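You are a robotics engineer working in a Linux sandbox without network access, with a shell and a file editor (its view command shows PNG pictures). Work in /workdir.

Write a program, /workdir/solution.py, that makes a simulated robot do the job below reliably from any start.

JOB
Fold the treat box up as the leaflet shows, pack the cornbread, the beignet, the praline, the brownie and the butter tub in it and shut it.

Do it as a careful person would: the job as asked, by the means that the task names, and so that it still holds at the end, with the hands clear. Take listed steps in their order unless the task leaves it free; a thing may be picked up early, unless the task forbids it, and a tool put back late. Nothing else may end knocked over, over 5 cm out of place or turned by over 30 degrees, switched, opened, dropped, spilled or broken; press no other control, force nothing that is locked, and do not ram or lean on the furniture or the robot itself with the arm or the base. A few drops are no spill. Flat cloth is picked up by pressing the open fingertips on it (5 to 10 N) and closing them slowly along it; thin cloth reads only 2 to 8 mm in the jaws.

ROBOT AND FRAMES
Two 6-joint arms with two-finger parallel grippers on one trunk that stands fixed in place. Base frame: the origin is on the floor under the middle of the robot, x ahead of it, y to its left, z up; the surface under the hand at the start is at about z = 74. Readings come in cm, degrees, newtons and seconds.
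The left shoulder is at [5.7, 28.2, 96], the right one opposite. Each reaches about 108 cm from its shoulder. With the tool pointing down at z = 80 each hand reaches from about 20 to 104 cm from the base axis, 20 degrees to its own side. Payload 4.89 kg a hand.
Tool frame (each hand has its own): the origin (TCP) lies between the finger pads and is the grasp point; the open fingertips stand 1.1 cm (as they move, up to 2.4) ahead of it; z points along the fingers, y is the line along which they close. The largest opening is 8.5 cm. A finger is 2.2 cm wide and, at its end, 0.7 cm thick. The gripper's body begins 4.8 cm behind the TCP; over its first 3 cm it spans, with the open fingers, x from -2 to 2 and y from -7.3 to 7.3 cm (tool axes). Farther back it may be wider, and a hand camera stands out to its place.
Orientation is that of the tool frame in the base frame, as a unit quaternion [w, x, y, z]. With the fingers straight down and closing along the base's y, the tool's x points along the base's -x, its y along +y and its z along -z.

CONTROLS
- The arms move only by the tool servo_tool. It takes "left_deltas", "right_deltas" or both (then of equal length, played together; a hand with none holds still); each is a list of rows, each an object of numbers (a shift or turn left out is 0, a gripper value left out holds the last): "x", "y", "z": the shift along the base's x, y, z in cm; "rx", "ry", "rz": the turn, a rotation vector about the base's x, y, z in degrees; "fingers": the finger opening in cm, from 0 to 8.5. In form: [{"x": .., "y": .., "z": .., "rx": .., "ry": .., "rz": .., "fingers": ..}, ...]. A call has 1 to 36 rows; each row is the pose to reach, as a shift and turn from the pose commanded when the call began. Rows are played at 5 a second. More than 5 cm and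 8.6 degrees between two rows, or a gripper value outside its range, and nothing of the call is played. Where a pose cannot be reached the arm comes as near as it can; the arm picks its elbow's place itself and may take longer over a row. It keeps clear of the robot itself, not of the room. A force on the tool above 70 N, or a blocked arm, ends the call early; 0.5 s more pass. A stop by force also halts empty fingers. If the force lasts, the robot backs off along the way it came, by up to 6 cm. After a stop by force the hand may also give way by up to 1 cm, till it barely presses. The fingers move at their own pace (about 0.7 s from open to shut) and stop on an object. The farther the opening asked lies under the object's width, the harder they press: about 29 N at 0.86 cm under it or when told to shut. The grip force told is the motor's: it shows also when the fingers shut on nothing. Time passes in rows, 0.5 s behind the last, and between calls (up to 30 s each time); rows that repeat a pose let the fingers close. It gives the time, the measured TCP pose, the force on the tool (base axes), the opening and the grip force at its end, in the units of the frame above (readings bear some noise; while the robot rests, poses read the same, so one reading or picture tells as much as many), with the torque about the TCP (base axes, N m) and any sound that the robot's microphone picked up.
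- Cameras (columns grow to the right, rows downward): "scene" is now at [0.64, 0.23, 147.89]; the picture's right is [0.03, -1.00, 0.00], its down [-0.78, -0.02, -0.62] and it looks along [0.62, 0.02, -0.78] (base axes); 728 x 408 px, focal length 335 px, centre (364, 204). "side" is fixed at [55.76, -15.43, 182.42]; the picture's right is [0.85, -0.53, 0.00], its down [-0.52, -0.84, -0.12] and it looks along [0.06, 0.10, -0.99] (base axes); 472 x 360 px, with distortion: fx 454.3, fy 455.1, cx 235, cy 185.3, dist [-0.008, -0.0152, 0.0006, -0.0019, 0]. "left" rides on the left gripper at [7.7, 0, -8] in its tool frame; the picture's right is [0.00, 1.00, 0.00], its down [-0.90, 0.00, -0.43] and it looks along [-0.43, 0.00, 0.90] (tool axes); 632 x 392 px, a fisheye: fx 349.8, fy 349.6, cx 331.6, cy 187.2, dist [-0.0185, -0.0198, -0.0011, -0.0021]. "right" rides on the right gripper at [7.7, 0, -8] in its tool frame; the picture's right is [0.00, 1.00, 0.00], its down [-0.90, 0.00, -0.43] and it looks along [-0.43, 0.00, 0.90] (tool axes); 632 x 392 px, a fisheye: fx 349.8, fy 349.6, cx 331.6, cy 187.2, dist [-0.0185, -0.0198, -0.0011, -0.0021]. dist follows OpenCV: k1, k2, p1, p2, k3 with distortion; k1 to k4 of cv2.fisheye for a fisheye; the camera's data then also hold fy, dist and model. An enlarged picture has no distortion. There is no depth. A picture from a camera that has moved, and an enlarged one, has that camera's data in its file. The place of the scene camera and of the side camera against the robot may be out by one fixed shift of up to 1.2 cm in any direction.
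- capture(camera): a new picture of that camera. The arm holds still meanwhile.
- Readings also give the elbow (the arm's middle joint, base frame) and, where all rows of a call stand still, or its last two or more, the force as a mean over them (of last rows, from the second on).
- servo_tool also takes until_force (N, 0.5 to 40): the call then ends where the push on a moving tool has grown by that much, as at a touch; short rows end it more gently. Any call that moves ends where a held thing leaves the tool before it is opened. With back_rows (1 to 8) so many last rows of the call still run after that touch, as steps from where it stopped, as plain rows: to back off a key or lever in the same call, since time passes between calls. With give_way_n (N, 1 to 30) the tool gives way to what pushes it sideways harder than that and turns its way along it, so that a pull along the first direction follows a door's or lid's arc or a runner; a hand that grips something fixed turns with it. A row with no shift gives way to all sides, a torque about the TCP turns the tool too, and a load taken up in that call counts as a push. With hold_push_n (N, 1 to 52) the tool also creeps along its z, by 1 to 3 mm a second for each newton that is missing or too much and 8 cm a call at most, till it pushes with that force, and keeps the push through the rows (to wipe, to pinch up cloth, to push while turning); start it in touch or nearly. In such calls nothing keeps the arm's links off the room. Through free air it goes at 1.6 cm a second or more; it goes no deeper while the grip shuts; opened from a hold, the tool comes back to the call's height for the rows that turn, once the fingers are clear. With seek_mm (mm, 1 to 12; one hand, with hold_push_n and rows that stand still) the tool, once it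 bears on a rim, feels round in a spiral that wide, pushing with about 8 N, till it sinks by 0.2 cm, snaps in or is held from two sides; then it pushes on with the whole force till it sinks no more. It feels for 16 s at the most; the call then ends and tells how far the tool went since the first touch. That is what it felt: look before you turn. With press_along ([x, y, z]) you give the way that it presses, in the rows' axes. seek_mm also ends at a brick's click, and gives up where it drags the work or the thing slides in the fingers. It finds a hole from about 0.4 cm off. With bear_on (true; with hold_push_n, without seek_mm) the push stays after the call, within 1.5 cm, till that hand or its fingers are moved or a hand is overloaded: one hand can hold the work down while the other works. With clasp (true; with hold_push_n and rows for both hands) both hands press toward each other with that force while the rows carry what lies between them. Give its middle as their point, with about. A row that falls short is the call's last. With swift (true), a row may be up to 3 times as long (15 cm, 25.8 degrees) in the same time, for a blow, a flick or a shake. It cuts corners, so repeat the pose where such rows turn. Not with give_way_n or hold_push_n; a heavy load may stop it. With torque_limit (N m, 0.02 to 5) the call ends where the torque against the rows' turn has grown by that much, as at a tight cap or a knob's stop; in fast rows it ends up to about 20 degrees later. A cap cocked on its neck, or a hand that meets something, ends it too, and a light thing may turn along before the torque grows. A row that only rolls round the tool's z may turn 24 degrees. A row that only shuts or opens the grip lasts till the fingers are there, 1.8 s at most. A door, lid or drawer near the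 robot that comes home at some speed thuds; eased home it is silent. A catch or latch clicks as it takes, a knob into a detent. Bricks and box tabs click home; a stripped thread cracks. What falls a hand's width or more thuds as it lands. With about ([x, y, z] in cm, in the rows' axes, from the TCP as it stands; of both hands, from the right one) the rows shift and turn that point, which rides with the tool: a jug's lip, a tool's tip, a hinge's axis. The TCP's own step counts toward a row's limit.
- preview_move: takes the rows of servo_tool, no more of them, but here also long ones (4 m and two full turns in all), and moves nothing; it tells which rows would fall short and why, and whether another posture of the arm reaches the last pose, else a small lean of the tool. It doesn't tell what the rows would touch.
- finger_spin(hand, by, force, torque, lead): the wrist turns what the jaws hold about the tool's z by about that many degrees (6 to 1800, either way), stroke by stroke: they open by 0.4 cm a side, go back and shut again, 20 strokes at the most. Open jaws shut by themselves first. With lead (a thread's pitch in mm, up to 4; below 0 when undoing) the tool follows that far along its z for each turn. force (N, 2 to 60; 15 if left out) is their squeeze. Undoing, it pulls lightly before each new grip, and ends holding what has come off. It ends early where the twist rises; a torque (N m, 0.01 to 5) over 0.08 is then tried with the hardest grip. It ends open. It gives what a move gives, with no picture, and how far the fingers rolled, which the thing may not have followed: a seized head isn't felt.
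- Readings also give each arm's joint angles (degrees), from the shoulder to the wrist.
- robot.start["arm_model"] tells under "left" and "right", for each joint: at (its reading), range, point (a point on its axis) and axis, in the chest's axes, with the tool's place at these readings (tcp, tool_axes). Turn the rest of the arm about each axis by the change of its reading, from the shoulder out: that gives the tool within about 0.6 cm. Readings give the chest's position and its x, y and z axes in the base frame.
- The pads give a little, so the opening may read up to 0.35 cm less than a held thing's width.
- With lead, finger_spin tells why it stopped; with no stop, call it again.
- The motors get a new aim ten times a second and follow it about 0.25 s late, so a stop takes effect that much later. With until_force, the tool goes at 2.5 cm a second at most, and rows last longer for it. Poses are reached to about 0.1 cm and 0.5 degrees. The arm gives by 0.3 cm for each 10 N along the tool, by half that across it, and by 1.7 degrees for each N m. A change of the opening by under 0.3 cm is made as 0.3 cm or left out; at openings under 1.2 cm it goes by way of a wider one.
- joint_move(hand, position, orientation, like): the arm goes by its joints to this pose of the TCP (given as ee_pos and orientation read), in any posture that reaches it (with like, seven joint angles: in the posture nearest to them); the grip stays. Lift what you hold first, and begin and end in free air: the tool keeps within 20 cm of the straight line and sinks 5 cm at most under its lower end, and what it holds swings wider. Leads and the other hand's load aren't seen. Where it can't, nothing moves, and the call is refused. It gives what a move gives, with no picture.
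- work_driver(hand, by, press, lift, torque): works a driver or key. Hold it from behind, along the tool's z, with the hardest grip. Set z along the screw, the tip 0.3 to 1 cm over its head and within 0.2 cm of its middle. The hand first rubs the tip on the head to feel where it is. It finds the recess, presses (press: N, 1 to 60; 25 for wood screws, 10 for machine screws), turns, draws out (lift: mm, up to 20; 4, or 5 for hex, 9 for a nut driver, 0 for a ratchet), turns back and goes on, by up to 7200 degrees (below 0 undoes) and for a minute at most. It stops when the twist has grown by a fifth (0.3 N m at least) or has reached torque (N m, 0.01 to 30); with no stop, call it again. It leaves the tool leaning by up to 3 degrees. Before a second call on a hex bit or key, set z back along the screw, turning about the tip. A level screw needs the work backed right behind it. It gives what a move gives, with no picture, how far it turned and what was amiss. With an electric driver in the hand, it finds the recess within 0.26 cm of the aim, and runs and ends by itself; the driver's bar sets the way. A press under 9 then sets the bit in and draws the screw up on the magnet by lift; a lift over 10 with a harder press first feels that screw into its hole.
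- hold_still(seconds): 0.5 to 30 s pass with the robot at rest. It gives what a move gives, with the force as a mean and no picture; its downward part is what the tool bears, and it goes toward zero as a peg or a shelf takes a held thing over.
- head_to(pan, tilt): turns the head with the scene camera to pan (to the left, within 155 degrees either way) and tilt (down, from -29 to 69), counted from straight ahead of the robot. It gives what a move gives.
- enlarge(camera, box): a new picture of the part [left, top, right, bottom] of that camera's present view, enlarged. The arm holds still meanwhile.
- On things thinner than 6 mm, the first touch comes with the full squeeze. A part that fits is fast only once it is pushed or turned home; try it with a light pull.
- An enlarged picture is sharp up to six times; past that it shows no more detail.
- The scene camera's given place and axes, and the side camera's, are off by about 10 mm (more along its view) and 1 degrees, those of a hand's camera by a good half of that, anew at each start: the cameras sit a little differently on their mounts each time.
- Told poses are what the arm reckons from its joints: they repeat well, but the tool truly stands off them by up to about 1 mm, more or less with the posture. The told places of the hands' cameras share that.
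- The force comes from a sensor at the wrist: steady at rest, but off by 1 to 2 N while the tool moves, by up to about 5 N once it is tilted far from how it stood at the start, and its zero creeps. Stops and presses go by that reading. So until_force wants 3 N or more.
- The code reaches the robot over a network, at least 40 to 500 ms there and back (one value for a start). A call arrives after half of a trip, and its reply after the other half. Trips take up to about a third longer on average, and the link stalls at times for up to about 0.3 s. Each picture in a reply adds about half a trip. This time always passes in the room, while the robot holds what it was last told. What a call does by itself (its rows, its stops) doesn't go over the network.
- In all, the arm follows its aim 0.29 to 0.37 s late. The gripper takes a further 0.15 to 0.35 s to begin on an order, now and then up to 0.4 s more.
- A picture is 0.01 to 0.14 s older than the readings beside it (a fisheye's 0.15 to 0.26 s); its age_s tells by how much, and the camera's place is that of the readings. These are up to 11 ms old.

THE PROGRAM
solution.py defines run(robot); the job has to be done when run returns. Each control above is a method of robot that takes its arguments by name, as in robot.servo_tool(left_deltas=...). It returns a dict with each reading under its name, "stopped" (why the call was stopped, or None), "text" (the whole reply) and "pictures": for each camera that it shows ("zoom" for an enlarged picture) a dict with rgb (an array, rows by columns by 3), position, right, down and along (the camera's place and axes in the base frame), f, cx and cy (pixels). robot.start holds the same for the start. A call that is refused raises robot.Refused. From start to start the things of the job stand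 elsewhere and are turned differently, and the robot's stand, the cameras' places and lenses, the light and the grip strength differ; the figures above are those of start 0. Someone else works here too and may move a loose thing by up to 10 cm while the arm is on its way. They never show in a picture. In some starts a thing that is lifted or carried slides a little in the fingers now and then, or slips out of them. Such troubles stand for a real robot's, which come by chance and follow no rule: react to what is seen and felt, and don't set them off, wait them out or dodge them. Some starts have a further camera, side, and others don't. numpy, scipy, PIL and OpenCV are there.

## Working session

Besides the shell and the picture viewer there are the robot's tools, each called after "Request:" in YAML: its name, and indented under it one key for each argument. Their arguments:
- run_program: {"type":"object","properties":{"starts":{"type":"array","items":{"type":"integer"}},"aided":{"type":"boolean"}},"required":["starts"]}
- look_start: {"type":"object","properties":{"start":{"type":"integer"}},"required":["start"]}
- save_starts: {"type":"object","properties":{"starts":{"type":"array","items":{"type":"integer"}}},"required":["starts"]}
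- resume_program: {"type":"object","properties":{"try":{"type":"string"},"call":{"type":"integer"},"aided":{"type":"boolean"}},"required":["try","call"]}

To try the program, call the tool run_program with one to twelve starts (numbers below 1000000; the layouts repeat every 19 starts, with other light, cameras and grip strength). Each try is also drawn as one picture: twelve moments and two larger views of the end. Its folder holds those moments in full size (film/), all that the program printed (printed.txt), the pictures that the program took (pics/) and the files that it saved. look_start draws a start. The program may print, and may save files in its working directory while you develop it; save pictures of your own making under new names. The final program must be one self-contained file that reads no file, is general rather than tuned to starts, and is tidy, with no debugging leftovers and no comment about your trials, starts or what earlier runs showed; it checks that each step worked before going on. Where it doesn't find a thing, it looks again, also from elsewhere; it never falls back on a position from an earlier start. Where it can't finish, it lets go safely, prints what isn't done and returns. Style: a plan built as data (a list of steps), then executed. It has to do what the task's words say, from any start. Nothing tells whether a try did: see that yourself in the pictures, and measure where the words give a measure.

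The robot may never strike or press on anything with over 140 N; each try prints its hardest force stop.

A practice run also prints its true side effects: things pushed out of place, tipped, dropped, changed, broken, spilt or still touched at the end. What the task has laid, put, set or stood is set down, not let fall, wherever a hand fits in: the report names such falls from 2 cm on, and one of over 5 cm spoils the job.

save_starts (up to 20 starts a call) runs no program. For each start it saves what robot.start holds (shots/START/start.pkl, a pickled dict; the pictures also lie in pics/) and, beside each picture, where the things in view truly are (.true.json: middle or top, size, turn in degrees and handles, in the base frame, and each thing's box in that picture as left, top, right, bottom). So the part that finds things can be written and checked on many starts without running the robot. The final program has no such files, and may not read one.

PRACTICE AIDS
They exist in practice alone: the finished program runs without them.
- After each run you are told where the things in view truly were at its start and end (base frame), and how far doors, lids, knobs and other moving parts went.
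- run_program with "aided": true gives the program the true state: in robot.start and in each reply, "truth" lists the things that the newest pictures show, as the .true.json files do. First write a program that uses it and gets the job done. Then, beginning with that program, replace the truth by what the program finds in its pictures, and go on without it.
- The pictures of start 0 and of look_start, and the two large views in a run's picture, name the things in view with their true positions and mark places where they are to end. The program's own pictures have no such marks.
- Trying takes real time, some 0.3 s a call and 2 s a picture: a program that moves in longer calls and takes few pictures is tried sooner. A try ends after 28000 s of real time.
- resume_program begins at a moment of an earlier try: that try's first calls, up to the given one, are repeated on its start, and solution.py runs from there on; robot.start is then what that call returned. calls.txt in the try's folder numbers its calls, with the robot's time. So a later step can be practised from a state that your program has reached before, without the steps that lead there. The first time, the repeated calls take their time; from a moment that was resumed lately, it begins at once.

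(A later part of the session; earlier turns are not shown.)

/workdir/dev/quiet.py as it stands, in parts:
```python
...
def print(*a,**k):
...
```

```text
truly, at the start (base frame, cm): treat box middle [37.8, -20.0, 74.1], turned -152.0 degrees; cornbread middle [26.5, 19.6, 75.9], turned -82.0 degrees; treat box inside top [37.9, -20.1, 74.2], turned -152.0 degrees; beignet middle [27.7, 3.7, 76.0], turned -83.0 degrees; praline middle [35.0, 16.2, 75.7], turned -66.0 degrees; brownie middle [27.1, 11.6, 75.8], turned -92.0 degrees; butter tub middle [35.6, 8.2, 75.9], turned -86.0 degrees; box leaflet middle [52.8, 21.7, 87.3], turned -88.0 degrees; treat box left lid wing middle [56.5, -33.1, 74.1], turned to 0.0 degrees (shut 90.0, open 0.0); treat box left back ear middle [52.5, -23.6, 74.1], turned to 0.0 degrees (shut 90.0, open 0.0); treat box lid middle [47.2, -37.6, 74.1], turned to 0.0 degrees (shut 90.0, open 0.0); treat box lid flap middle [51.6, -45.9, 74.1], turned to -0.0 degrees (shut 90.0, open 0.0); treat box back wall middle [42.6, -28.9, 74.1], turned to 0.0 degrees (shut 90.0, open 0.0); treat box left side middle [47.8, -14.7, 74.1], turned to -0.0 degrees (shut 90.0, open 0.0); treat box right lid wing middle [38.2, -42.8, 74.1], turned to 0.0 degrees (shut 90.0, open 0.0); teal cutting board middle [31.1, 11.9, 74.4], turned -86.0 degrees
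truly, at the end (base frame, cm): treat box middle [31.8, -16.1, 74.1], turned -151.0 degrees; cornbread middle [36.7, -18.3, 75.3], turned -152.0 degrees; treat box inside top [31.8, -16.2, 74.2], turned -151.0 degrees; beignet middle [31.0, -21.6, 75.4], turned -61.0 degrees; praline middle [26.7, -17.0, 75.1], turned -61.0 degrees; brownie middle [34.9, -12.3, 75.2], turned -151.0 degrees; butter tub middle [30.8, -14.7, 75.3], turned -106.0 degrees; box leaflet middle [52.8, 21.7, 87.3], turned -88.0 degrees; treat box back wall middle [35.5, -22.7, 76.8], turned to 87.8 degrees (shut 90.0, open 0.0); treat box left back ear middle [40.3, -19.6, 76.7], turned to 89.6 degrees (shut 90.0, open 0.0); treat box right back ear middle [30.4, -25.2, 76.7], turned to 89.6 degrees (shut 90.0, open 0.0); treat box lid middle [32.0, -16.6, 79.5], turned to 92.3 degrees (shut 90.0, open 0.0); treat box right lid wing middle [25.0, -20.2, 77.4], turned to 98.4 degrees (shut 90.0, open 0.0); treat box left lid wing middle [38.8, -12.3, 77.4], turned to 97.8 degrees (shut 90.0, open 0.0); treat box left side middle [39.2, -11.9, 76.8], turned to 91.2 degrees (shut 90.0, open 0.0); treat box right side middle [24.3, -20.3, 76.8], turned to 91.0 degrees (shut 90.0, open 0.0)
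truly, parts that move: treat box left lid wing turns from 90 (shut) to 0 (open) degrees: 0 at the start, 0 to 166.4 on the way, 97.8 at the end; treat box left back ear turns from 90 (shut) to 0 (open) degrees: 0 at the start, -57.3 to 151.4 on the way, 89.6 at the end; treat box lid turns from 90 (shut) to 0 (open) degrees: 0 at the start, -0.1 to 92.3 on the way, 92.3 at the end; treat box lid flap turns from 90 (shut) to 0 (open) degrees: -0 at the start, -0 to 104.8 on the way, 87.5 at the end; treat box back wall turns from 90 (shut) to 0 (open) degrees: 0 at the start, -1 to 90.5 on the way, 87.8 at the end; treat box left side turns from 90 (shut) to 0 (open) degrees: -0 at the start, -0 to 157.1 on the way, 91.2 at the end; treat box right lid wing turns from 90 (shut) to 0 (open) degrees: 0 at the start, 0 to 167.5 on the way, 98.4 at the end; treat box right back ear turns from 90 (shut) to 0 (open) degrees: 0 at the start, -56.4 to 152.4 on the way, 89.6 at the end
find the table, the cutting board and the blank
slide the blank to where both hands reach it
fold up the far side
fold up the near side
fold in the near back ear
fold in the far back ear
fold in the near front ear
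fold in the far front ear
fold up the front wall
roll the inner wall over the ears
press the tabs home
slide the tray up to the cutting board
fold up the far wing
fold up the near wing
fold up the flap
lift the lid off the table
fold up the back wall
pack the cornbread
pack the beignet
pack the praline
pack the brownie
pack the butter tub
shut the lid
take the hands clear
The box is folded, packed and shut.

start 230: the program ran to its end; ended at 1216 s after 585 calls; force stops 0; side effects: none; picture: runs/103_start230/film.png
truly, at the start (base frame, cm): treat box middle [31.5, -30.3, 74.1], turned -177.0 degrees; cornbread middle [26.6, 13.5, 75.9], turned -84.0 degrees; treat box inside top [31.5, -30.4, 74.2], turned -177.0 degrees; beignet middle [27.1, -2.5, 76.0], turned -85.0 degrees; praline middle [34.9, 9.7, 75.7], turned -68.0 degrees; brownie middle [26.8, 5.5, 75.8], turned -94.0 degrees; butter tub middle [35.2, 1.7, 75.9], turned -88.0 degrees; box leaflet middle [51.9, 10.5, 87.3], turned -90.0 degrees; treat box left side middle [42.8, -29.6, 74.1], turned to -0.0 degrees (shut 90.0, open 0.0); treat box left back ear middle [43.4, -39.7, 74.1], turned to 0.0 degrees (shut 90.0, open 0.0); treat box left front ear middle [42.1, -19.5, 74.1], turned to -0.0 degrees (shut 90.0, open 0.0); treat box left lid wing middle [43.1, -49.9, 74.1], turned to 0.0 degrees (shut 90.0, open 0.0); teal cutting board middle [30.8, 5.6, 74.4], turned -88.0 degrees; treat box back wall middle [32.1, -40.4, 74.1], turned to -0.0 degrees (shut 90.0, open 0.0); treat box front wall middle [30.9, -20.1, 74.1], turned to -0.0 degrees (shut 90.0, open 0.0); treat box wall top middle [30.7, -17.2, 74.1], turned to -0.0 degrees (shut 90.0, open 0.0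)
truly, at the end (base frame, cm): treat box middle [31.7, -23.2, 74.1], turned -150.0 degrees; cornbread middle [36.7, -25.6, 75.3], turned -150.0 degrees; treat box inside top [31.7, -23.3, 74.2], turned -150.0 degrees; beignet middle [31.0, -28.7, 75.4], turned -58.0 degrees; praline middle [26.7, -23.9, 75.1], turned -60.0 degrees; brownie middle [34.9, -19.5, 75.2], turned -150.0 degrees; butter tub middle [30.8, -21.8, 75.3], turned -107.0 degrees; treat box lid middle [31.9, -23.7, 79.4], turned to 92.6 degrees (shut 90.0, open 0.0); treat box left back ear middle [40.2, -26.7, 76.8], turned to 89.5 degrees (shut 90.0, open 0.0); treat box back wall middle [35.4, -29.8, 76.8], turned to 87.8 degrees (shut 90.0, open 0.0); treat box right back ear middle [30.3, -32.4, 76.8], turned to 89.5 degrees (shut 90.0, open 0.0); treat box left lid wing middle [38.7, -19.5, 77.4], turned to 99.0 degrees (shut 90.0, open 0.0); treat box left side middle [39.1, -19.0, 76.8], turned to 89.9 degrees (shut 90.0, open 0.0); treat box right lid wing middle [24.9, -27.4, 77.4], turned to 97.6 degrees (shut 90.0, open 0.0); box leaflet middle [51.9, 10.5, 87.3], turned -90.0 degrees; treat box wall top middle [28.1, -16.9, 79.5], turned to 86.9 degrees (shut 90.0, open 0.0)
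truly, parts that move: treat box left side turns from 90 (shut) to 0 (open) degrees: -0 at the start, -0 to 158.1 on the way, 89.9 at the end; treat box left back ear turns from 90 (shut) to 0 (open) degrees: 0 at the start, -61.1 to 151.7 on the way, 89.5 at the end; treat box left front ear turns from 90 (shut) to 0 (open) degrees: -0 at the start, -61.2 to 149 on the way, 89.6 at the end; treat box left lid wing turns from 90 (shut) to 0 (open) degrees: 0 at the start, 0 to 169.5 on the way, 99 at the end; treat box back wall turns from 90 (shut) to 0 (open) degrees: -0 at the start, -1.4 to 90.4 on the way, 87.8 at the end; treat box front wall turns from 90 (shut) to 0 (open) degrees: -0 at the start, -0.1 to 90.4 on the way, 89.5 at the end; treat box wall top turns from 90 (shut) to 0 (open) degrees: -0 at the start, -0 to 102.3 on the way, 86.9 at the end; treat box lid turns from 90 (shut) to 0 (open) degrees: 0 at the start, -0.1 to 92.6 on the way, 92.6 at the end
find the table, the cutting board and the blank
slide the blank to where both hands reach it
fold up the far side
fold up the near side
fold in the near back ear
fold in the far back ear
fold in the near front ear
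fold in the far front ear
fold up the front wall
roll the inner wall over the ears
press the tabs home
slide the tray up to the cutting board
fold up the far wing
fold up the near wing
fold up the flap
lift the lid off the table
fold up the back wall
pack the cornbread
pack the beignet
pack the praline
pack the brownie
pack the butter tub
shut the lid
take the hands clear
The box is folded, packed and shut.

start 260: the program ran to its end; ended at 1196 s after 578 calls; force stops 0; side effects: none; picture: runs/103_start260/film.png
truly, at the start (base frame, cm): treat box middle [42.9, -24.2, 74.1], turned 172.0 degrees; cornbread middle [32.0, 27.7, 75.9], turned -86.0 degrees; treat box inside top [42.9, -24.3, 74.2], turned 172.0 degrees; beignet middle [32.1, 11.7, 76.0], turned -87.0 degrees; praline middle [40.2, 23.7, 75.7], turned -70.0 degrees; brownie middle [32.1, 19.7, 75.8], turned -96.0 degrees; butter tub middle [40.3, 15.7, 75.9], turned -90.0 degrees; box leaflet middle [58.1, 16.4, 87.3], turned -90.0 degrees; treat box left front ear middle [55.5, -15.6, 74.1], turned to -0.0 degrees (shut 90.0, open 0.0); treat box wall top middle [44.7, -11.2, 74.1], turned to -0.0 degrees (shut 90.0, open 0.0); treat box front wall middle [44.3, -14.1, 74.1], turned to -0.0 degrees (shut 90.0, open 0.0); treat box inner wall middle [45.1, -8.3, 74.1], turned to -0.0 degrees (shut 90.0, open 0.0); treat box left side middle [54.1, -25.7, 74.1], turned to -0.0 degrees (shut 90.0, open 0.0); treat box right front ear middle [33.2, -12.5, 74.1], turned to -0.0 degrees (shut 90.0, open 0.0); teal cutting board middle [36.1, 19.7, 74.4], turned -90.0 degrees; door lever middle [72.2, 61.1, 102.1], turned to -0.0 degrees (shut 0.0, open 40.0)
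truly, at the end (base frame, cm): treat box middle [39.0, -16.7, 74.1], turned -163.0 degrees; cornbread middle [43.4, -20.2, 75.3], turned -163.0 degrees; treat box inside top [39.1, -16.8, 74.2], turned -163.0 degrees; beignet middle [37.2, -22.0, 75.4], turned -72.0 degrees; praline middle [33.8, -16.7, 75.1], turned -73.0 degrees; brownie middle [42.9, -13.8, 75.2], turned -163.0 degrees; butter tub middle [38.3, -15.3, 75.3], turned -125.0 degrees; treat box back wall middle [41.3, -23.9, 76.8], turned to 87.8 degrees (shut 90.0, open 0.0); treat box right back ear middle [35.8, -25.3, 76.8], turned to 89.5 degrees (shut 90.0, open 0.0); treat box lid middle [39.2, -17.2, 79.5], turned to 92.4 degrees (shut 90.0, open 0.0); treat box left back ear middle [46.7, -21.9, 76.8], turned to 89.5 degrees (shut 90.0, open 0.0); box leaflet middle [58.1, 16.4, 87.3], turned -90.0 degrees; treat box right lid wing middle [31.5, -19.3, 77.4], turned to 97.7 degrees (shut 90.0, open 0.0); treat box right side middle [30.8, -19.2, 76.8], turned to 90.1 degrees (shut 90.0, open 0.0); treat box left lid wing middle [46.7, -14.5, 77.4], turned to 98.9 degrees (shut 90.0, open 0.0); teal cutting board middle [36.1, 19.7, 74.4], turned -90.0 degrees
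truly, parts that move: treat box left front ear turns from 90 (shut) to 0 (open) degrees: -0 at the start, -68 to 155.5 on the way, 89.6 at the end; treat box wall top turns from 90 (shut) to 0 (open) degrees: -0 at the start, -0.1 to 102.5 on the way, 87.8 at the end; treat box front wall turns from 90 (shut) to 0 (open) degrees: -0 at the start, -0.7 to 90.5 on the way, 89.5 at the end; treat box inner wall turns from 90 (shut) to 0 (open) degrees: -0 at the start, -0 to 105.2 on the way, 91.4 at the end; treat box left side turns from 90 (shut) to 0 (open) degrees: -0 at the start, -0 to 160.1 on the way, 89.3 at the end; treat box right front ear turns from 90 (shut) to 0 (open) degrees: -0 at the start, -41.4 to 155.9 on the way, 89.6 at the end; door lever turns from 0 (shut) to 40 (open) degrees: -0 at the start, -0 to -0 on the way, -0 at the end; treat box lid turns from 90 (shut) to 0 (open) degrees: 0 at the start, -0.1 to 92.4 on the way, 92.4 at the end
find the table, the cutting board and the blank
slide the blank to where both hands reach it
fold up the far side
fold up the near side
fold in the near back ear
fold in the far back ear
fold in the near front ear
fold in the far front ear
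fold up the front wall
roll the inner wall over the ears
press the tabs home
slide the tray up to the cutting board
fold up the far wing
fold up the near wing
fold up the flap
lift the lid off the table
fold up the back wall
pack the cornbread
pack the beignet
pack the praline
pack the brownie
pack the butter tub
shut the lid
take the hands clear
The box is folded, packed and shut.
```

```bash
cd /workdir && cmp solution.py dev/final_v5.py && echo same && wc -l solution.py && python3 -c "import ast;ast.parse(open('solution.py').read());print('parses')" && ls -d runs/103_* && ls runs/103_start228 runs/103_start228/film && grep -nE "open\(|pickle|imwrite|\.save\(|truth|np\.load" solution.py | head
```

```text
same
1806 solution.py
parses
runs/103_start221
runs/103_start223
runs/103_start224
runs/103_start225
runs/103_start226
runs/103_start227
runs/103_start228
runs/103_start229
runs/103_start230
runs/103_start241
runs/103_start260
runs/103_start228:
calls.txt
film
film.png
pics
printed.txt
solution.py

runs/103_start228/film:
00_0s.png
01_30s.png
02_89s.png
03_134s.png
04_197s.png
05_278s.png
06_389s.png
07_548s.png
08_753s.png
09_886s.png
10_1036s.png
11_1186s.png
```

View /workdir/runs/103_start228/film.png

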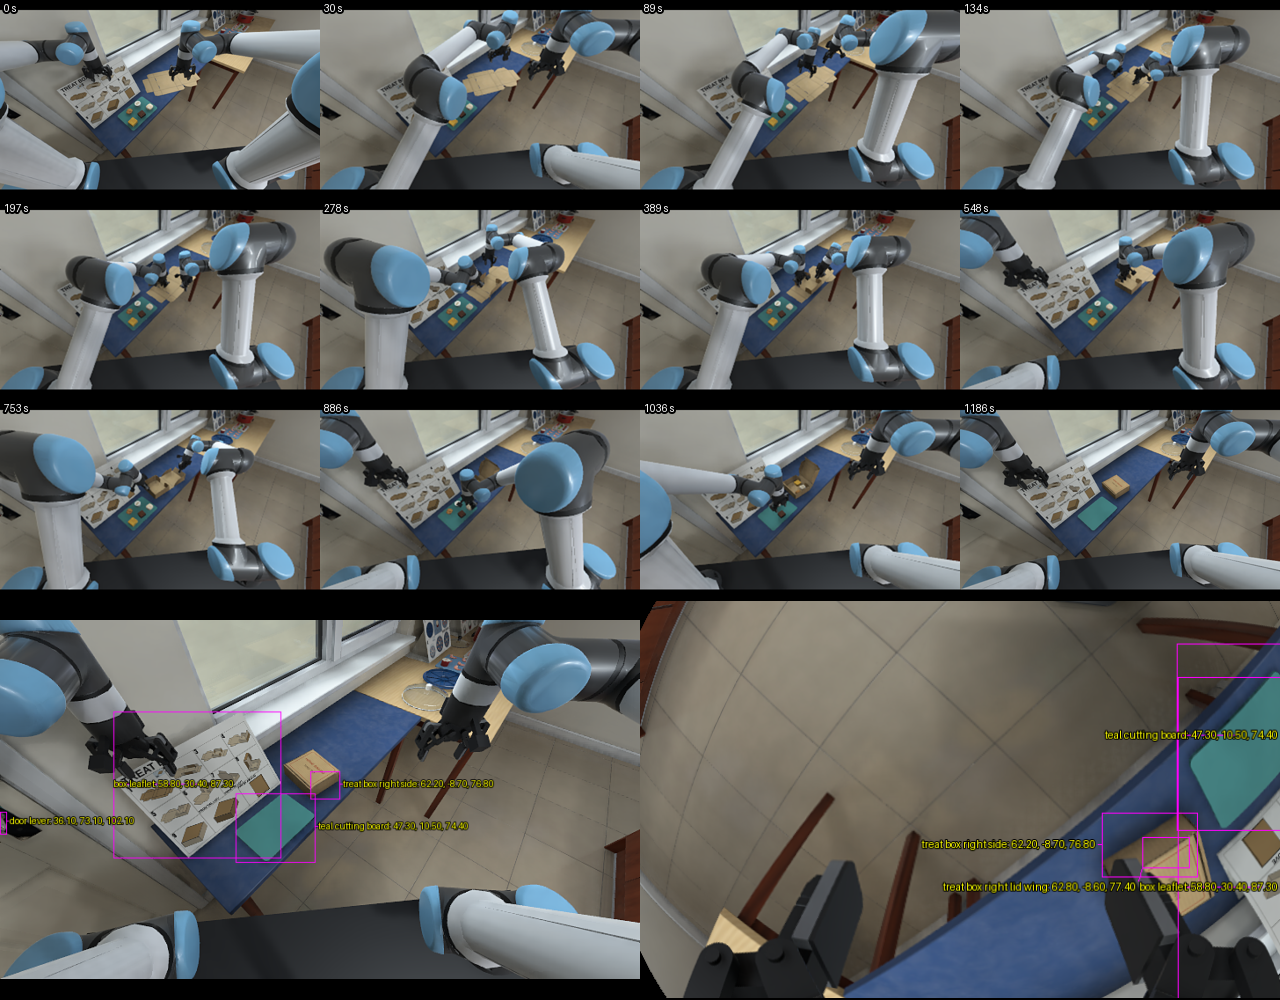

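```bash
cd /workdir && python3 - <<'E'
from PIL import Image, ImageDraw
import glob
ds=sorted(glob.glob('runs/103_start*'))
W,H=546,306
M=Image.new('RGB',(W*3,H*4))
for i,d in enumerate(ds):
    f=sorted(glob.glob(d+'/film/11_*.png'))[0]
    im=Image.open(f).convert('RGB'); print(d,im.size)
    w,h=im.size
    im=im.crop((int(w*.15),int(h*.12),int(w*.85),int(h*.82))).resize((W,H),Image.LANCZOS)
    ImageDraw.Draw(im).text((4,4),d[-3:],fill=(255,255,0))
    M.paste(im,((i%3)*W,(i//3)*H))
M.save('dev/end_montage_103.png')
E
ls runs/103_start228/pics | tail -6; for d in runs/103_start*; do echo "== $d"; cmp $d/solution.py solution.py; tail -n 4 $d/printed.txt; done
```

```text
runs/103_start221 (640, 400)
runs/103_start223 (640, 400)
runs/103_start224 (640, 400)
runs/103_start225 (640, 400)
runs/103_start226 (640, 400)
runs/103_start227 (640, 400)
runs/103_start228 (640, 400)
runs/103_start229 (640, 400)
runs/103_start230 (640, 400)
runs/103_start241 (640, 400)
runs/103_start260 (640, 400)
633_right.json
633_right.png
652_left.json
652_left.png
653_right.json
653_right.png
== runs/103_start221
pack the butter tub
shut the lid
take the hands clear
The box is folded, packed and shut.
== runs/103_start223
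pack the butter tub
shut the lid
take the hands clear
The box is folded, packed and shut.
== runs/103_start224
pack the butter tub
shut the lid
take the hands clear
The box is folded, packed and shut.
== runs/103_start225
pack the butter tub
shut the lid
take the hands clear
The box is folded, packed and shut.
== runs/103_start226
pack the butter tub
shut the lid
take the hands clear
The box is folded, packed and shut.
== runs/103_start227
pack the butter tub
shut the lid
take the hands clear
The box is folded, packed and shut.
== runs/103_start228
pack the butter tub
shut the lid
take the hands clear
The box is folded, packed and shut.
== runs/103_start229
pack the butter tub
shut the lid
take the hands clear
The box is folded, packed and shut.
== runs/103_start230
pack the butter tub
shut the lid
take the hands clear
The box is folded, packed and shut.
== runs/103_start241
pack the butter tub
shut the lid
take the hands clear
The box is folded, packed and shut.
== runs/103_start260
pack the butter tub
shut the lid
take the hands clear
The box is folded, packed and shut.
```

View /workdir/dev/end_montage_103.png

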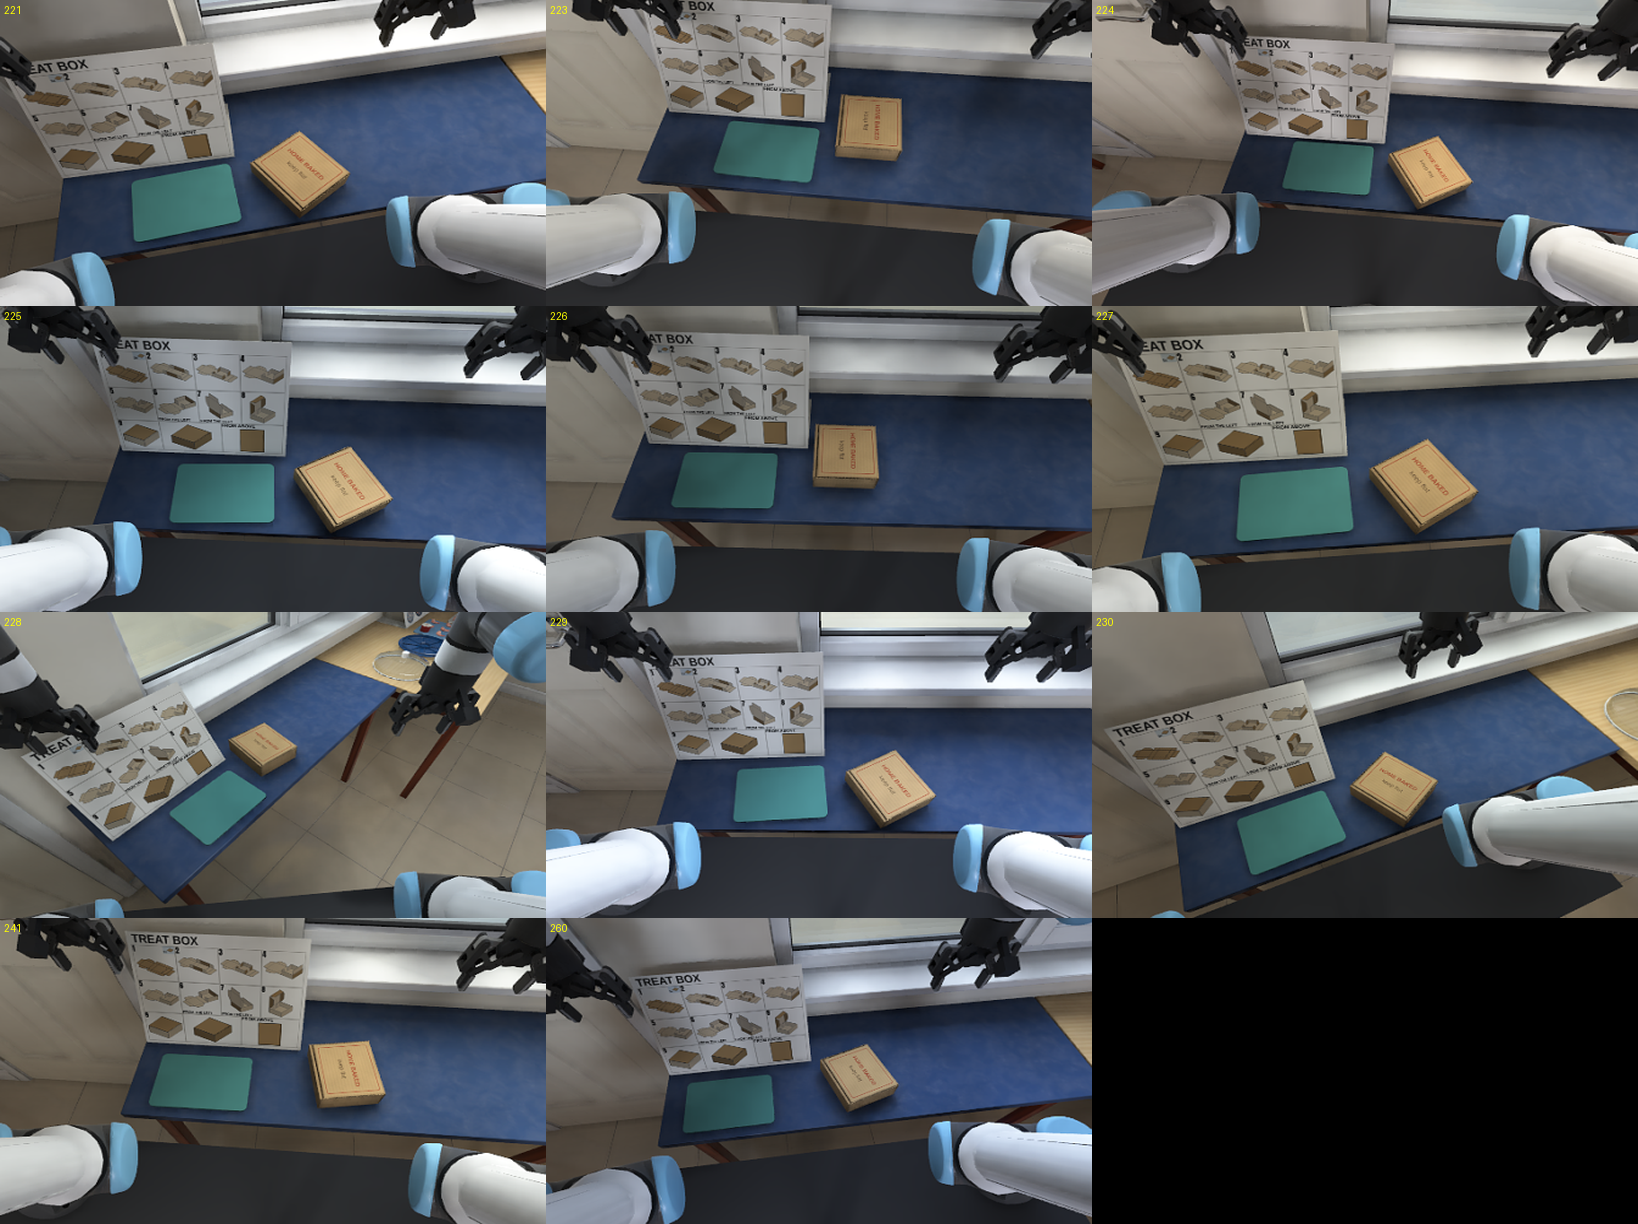

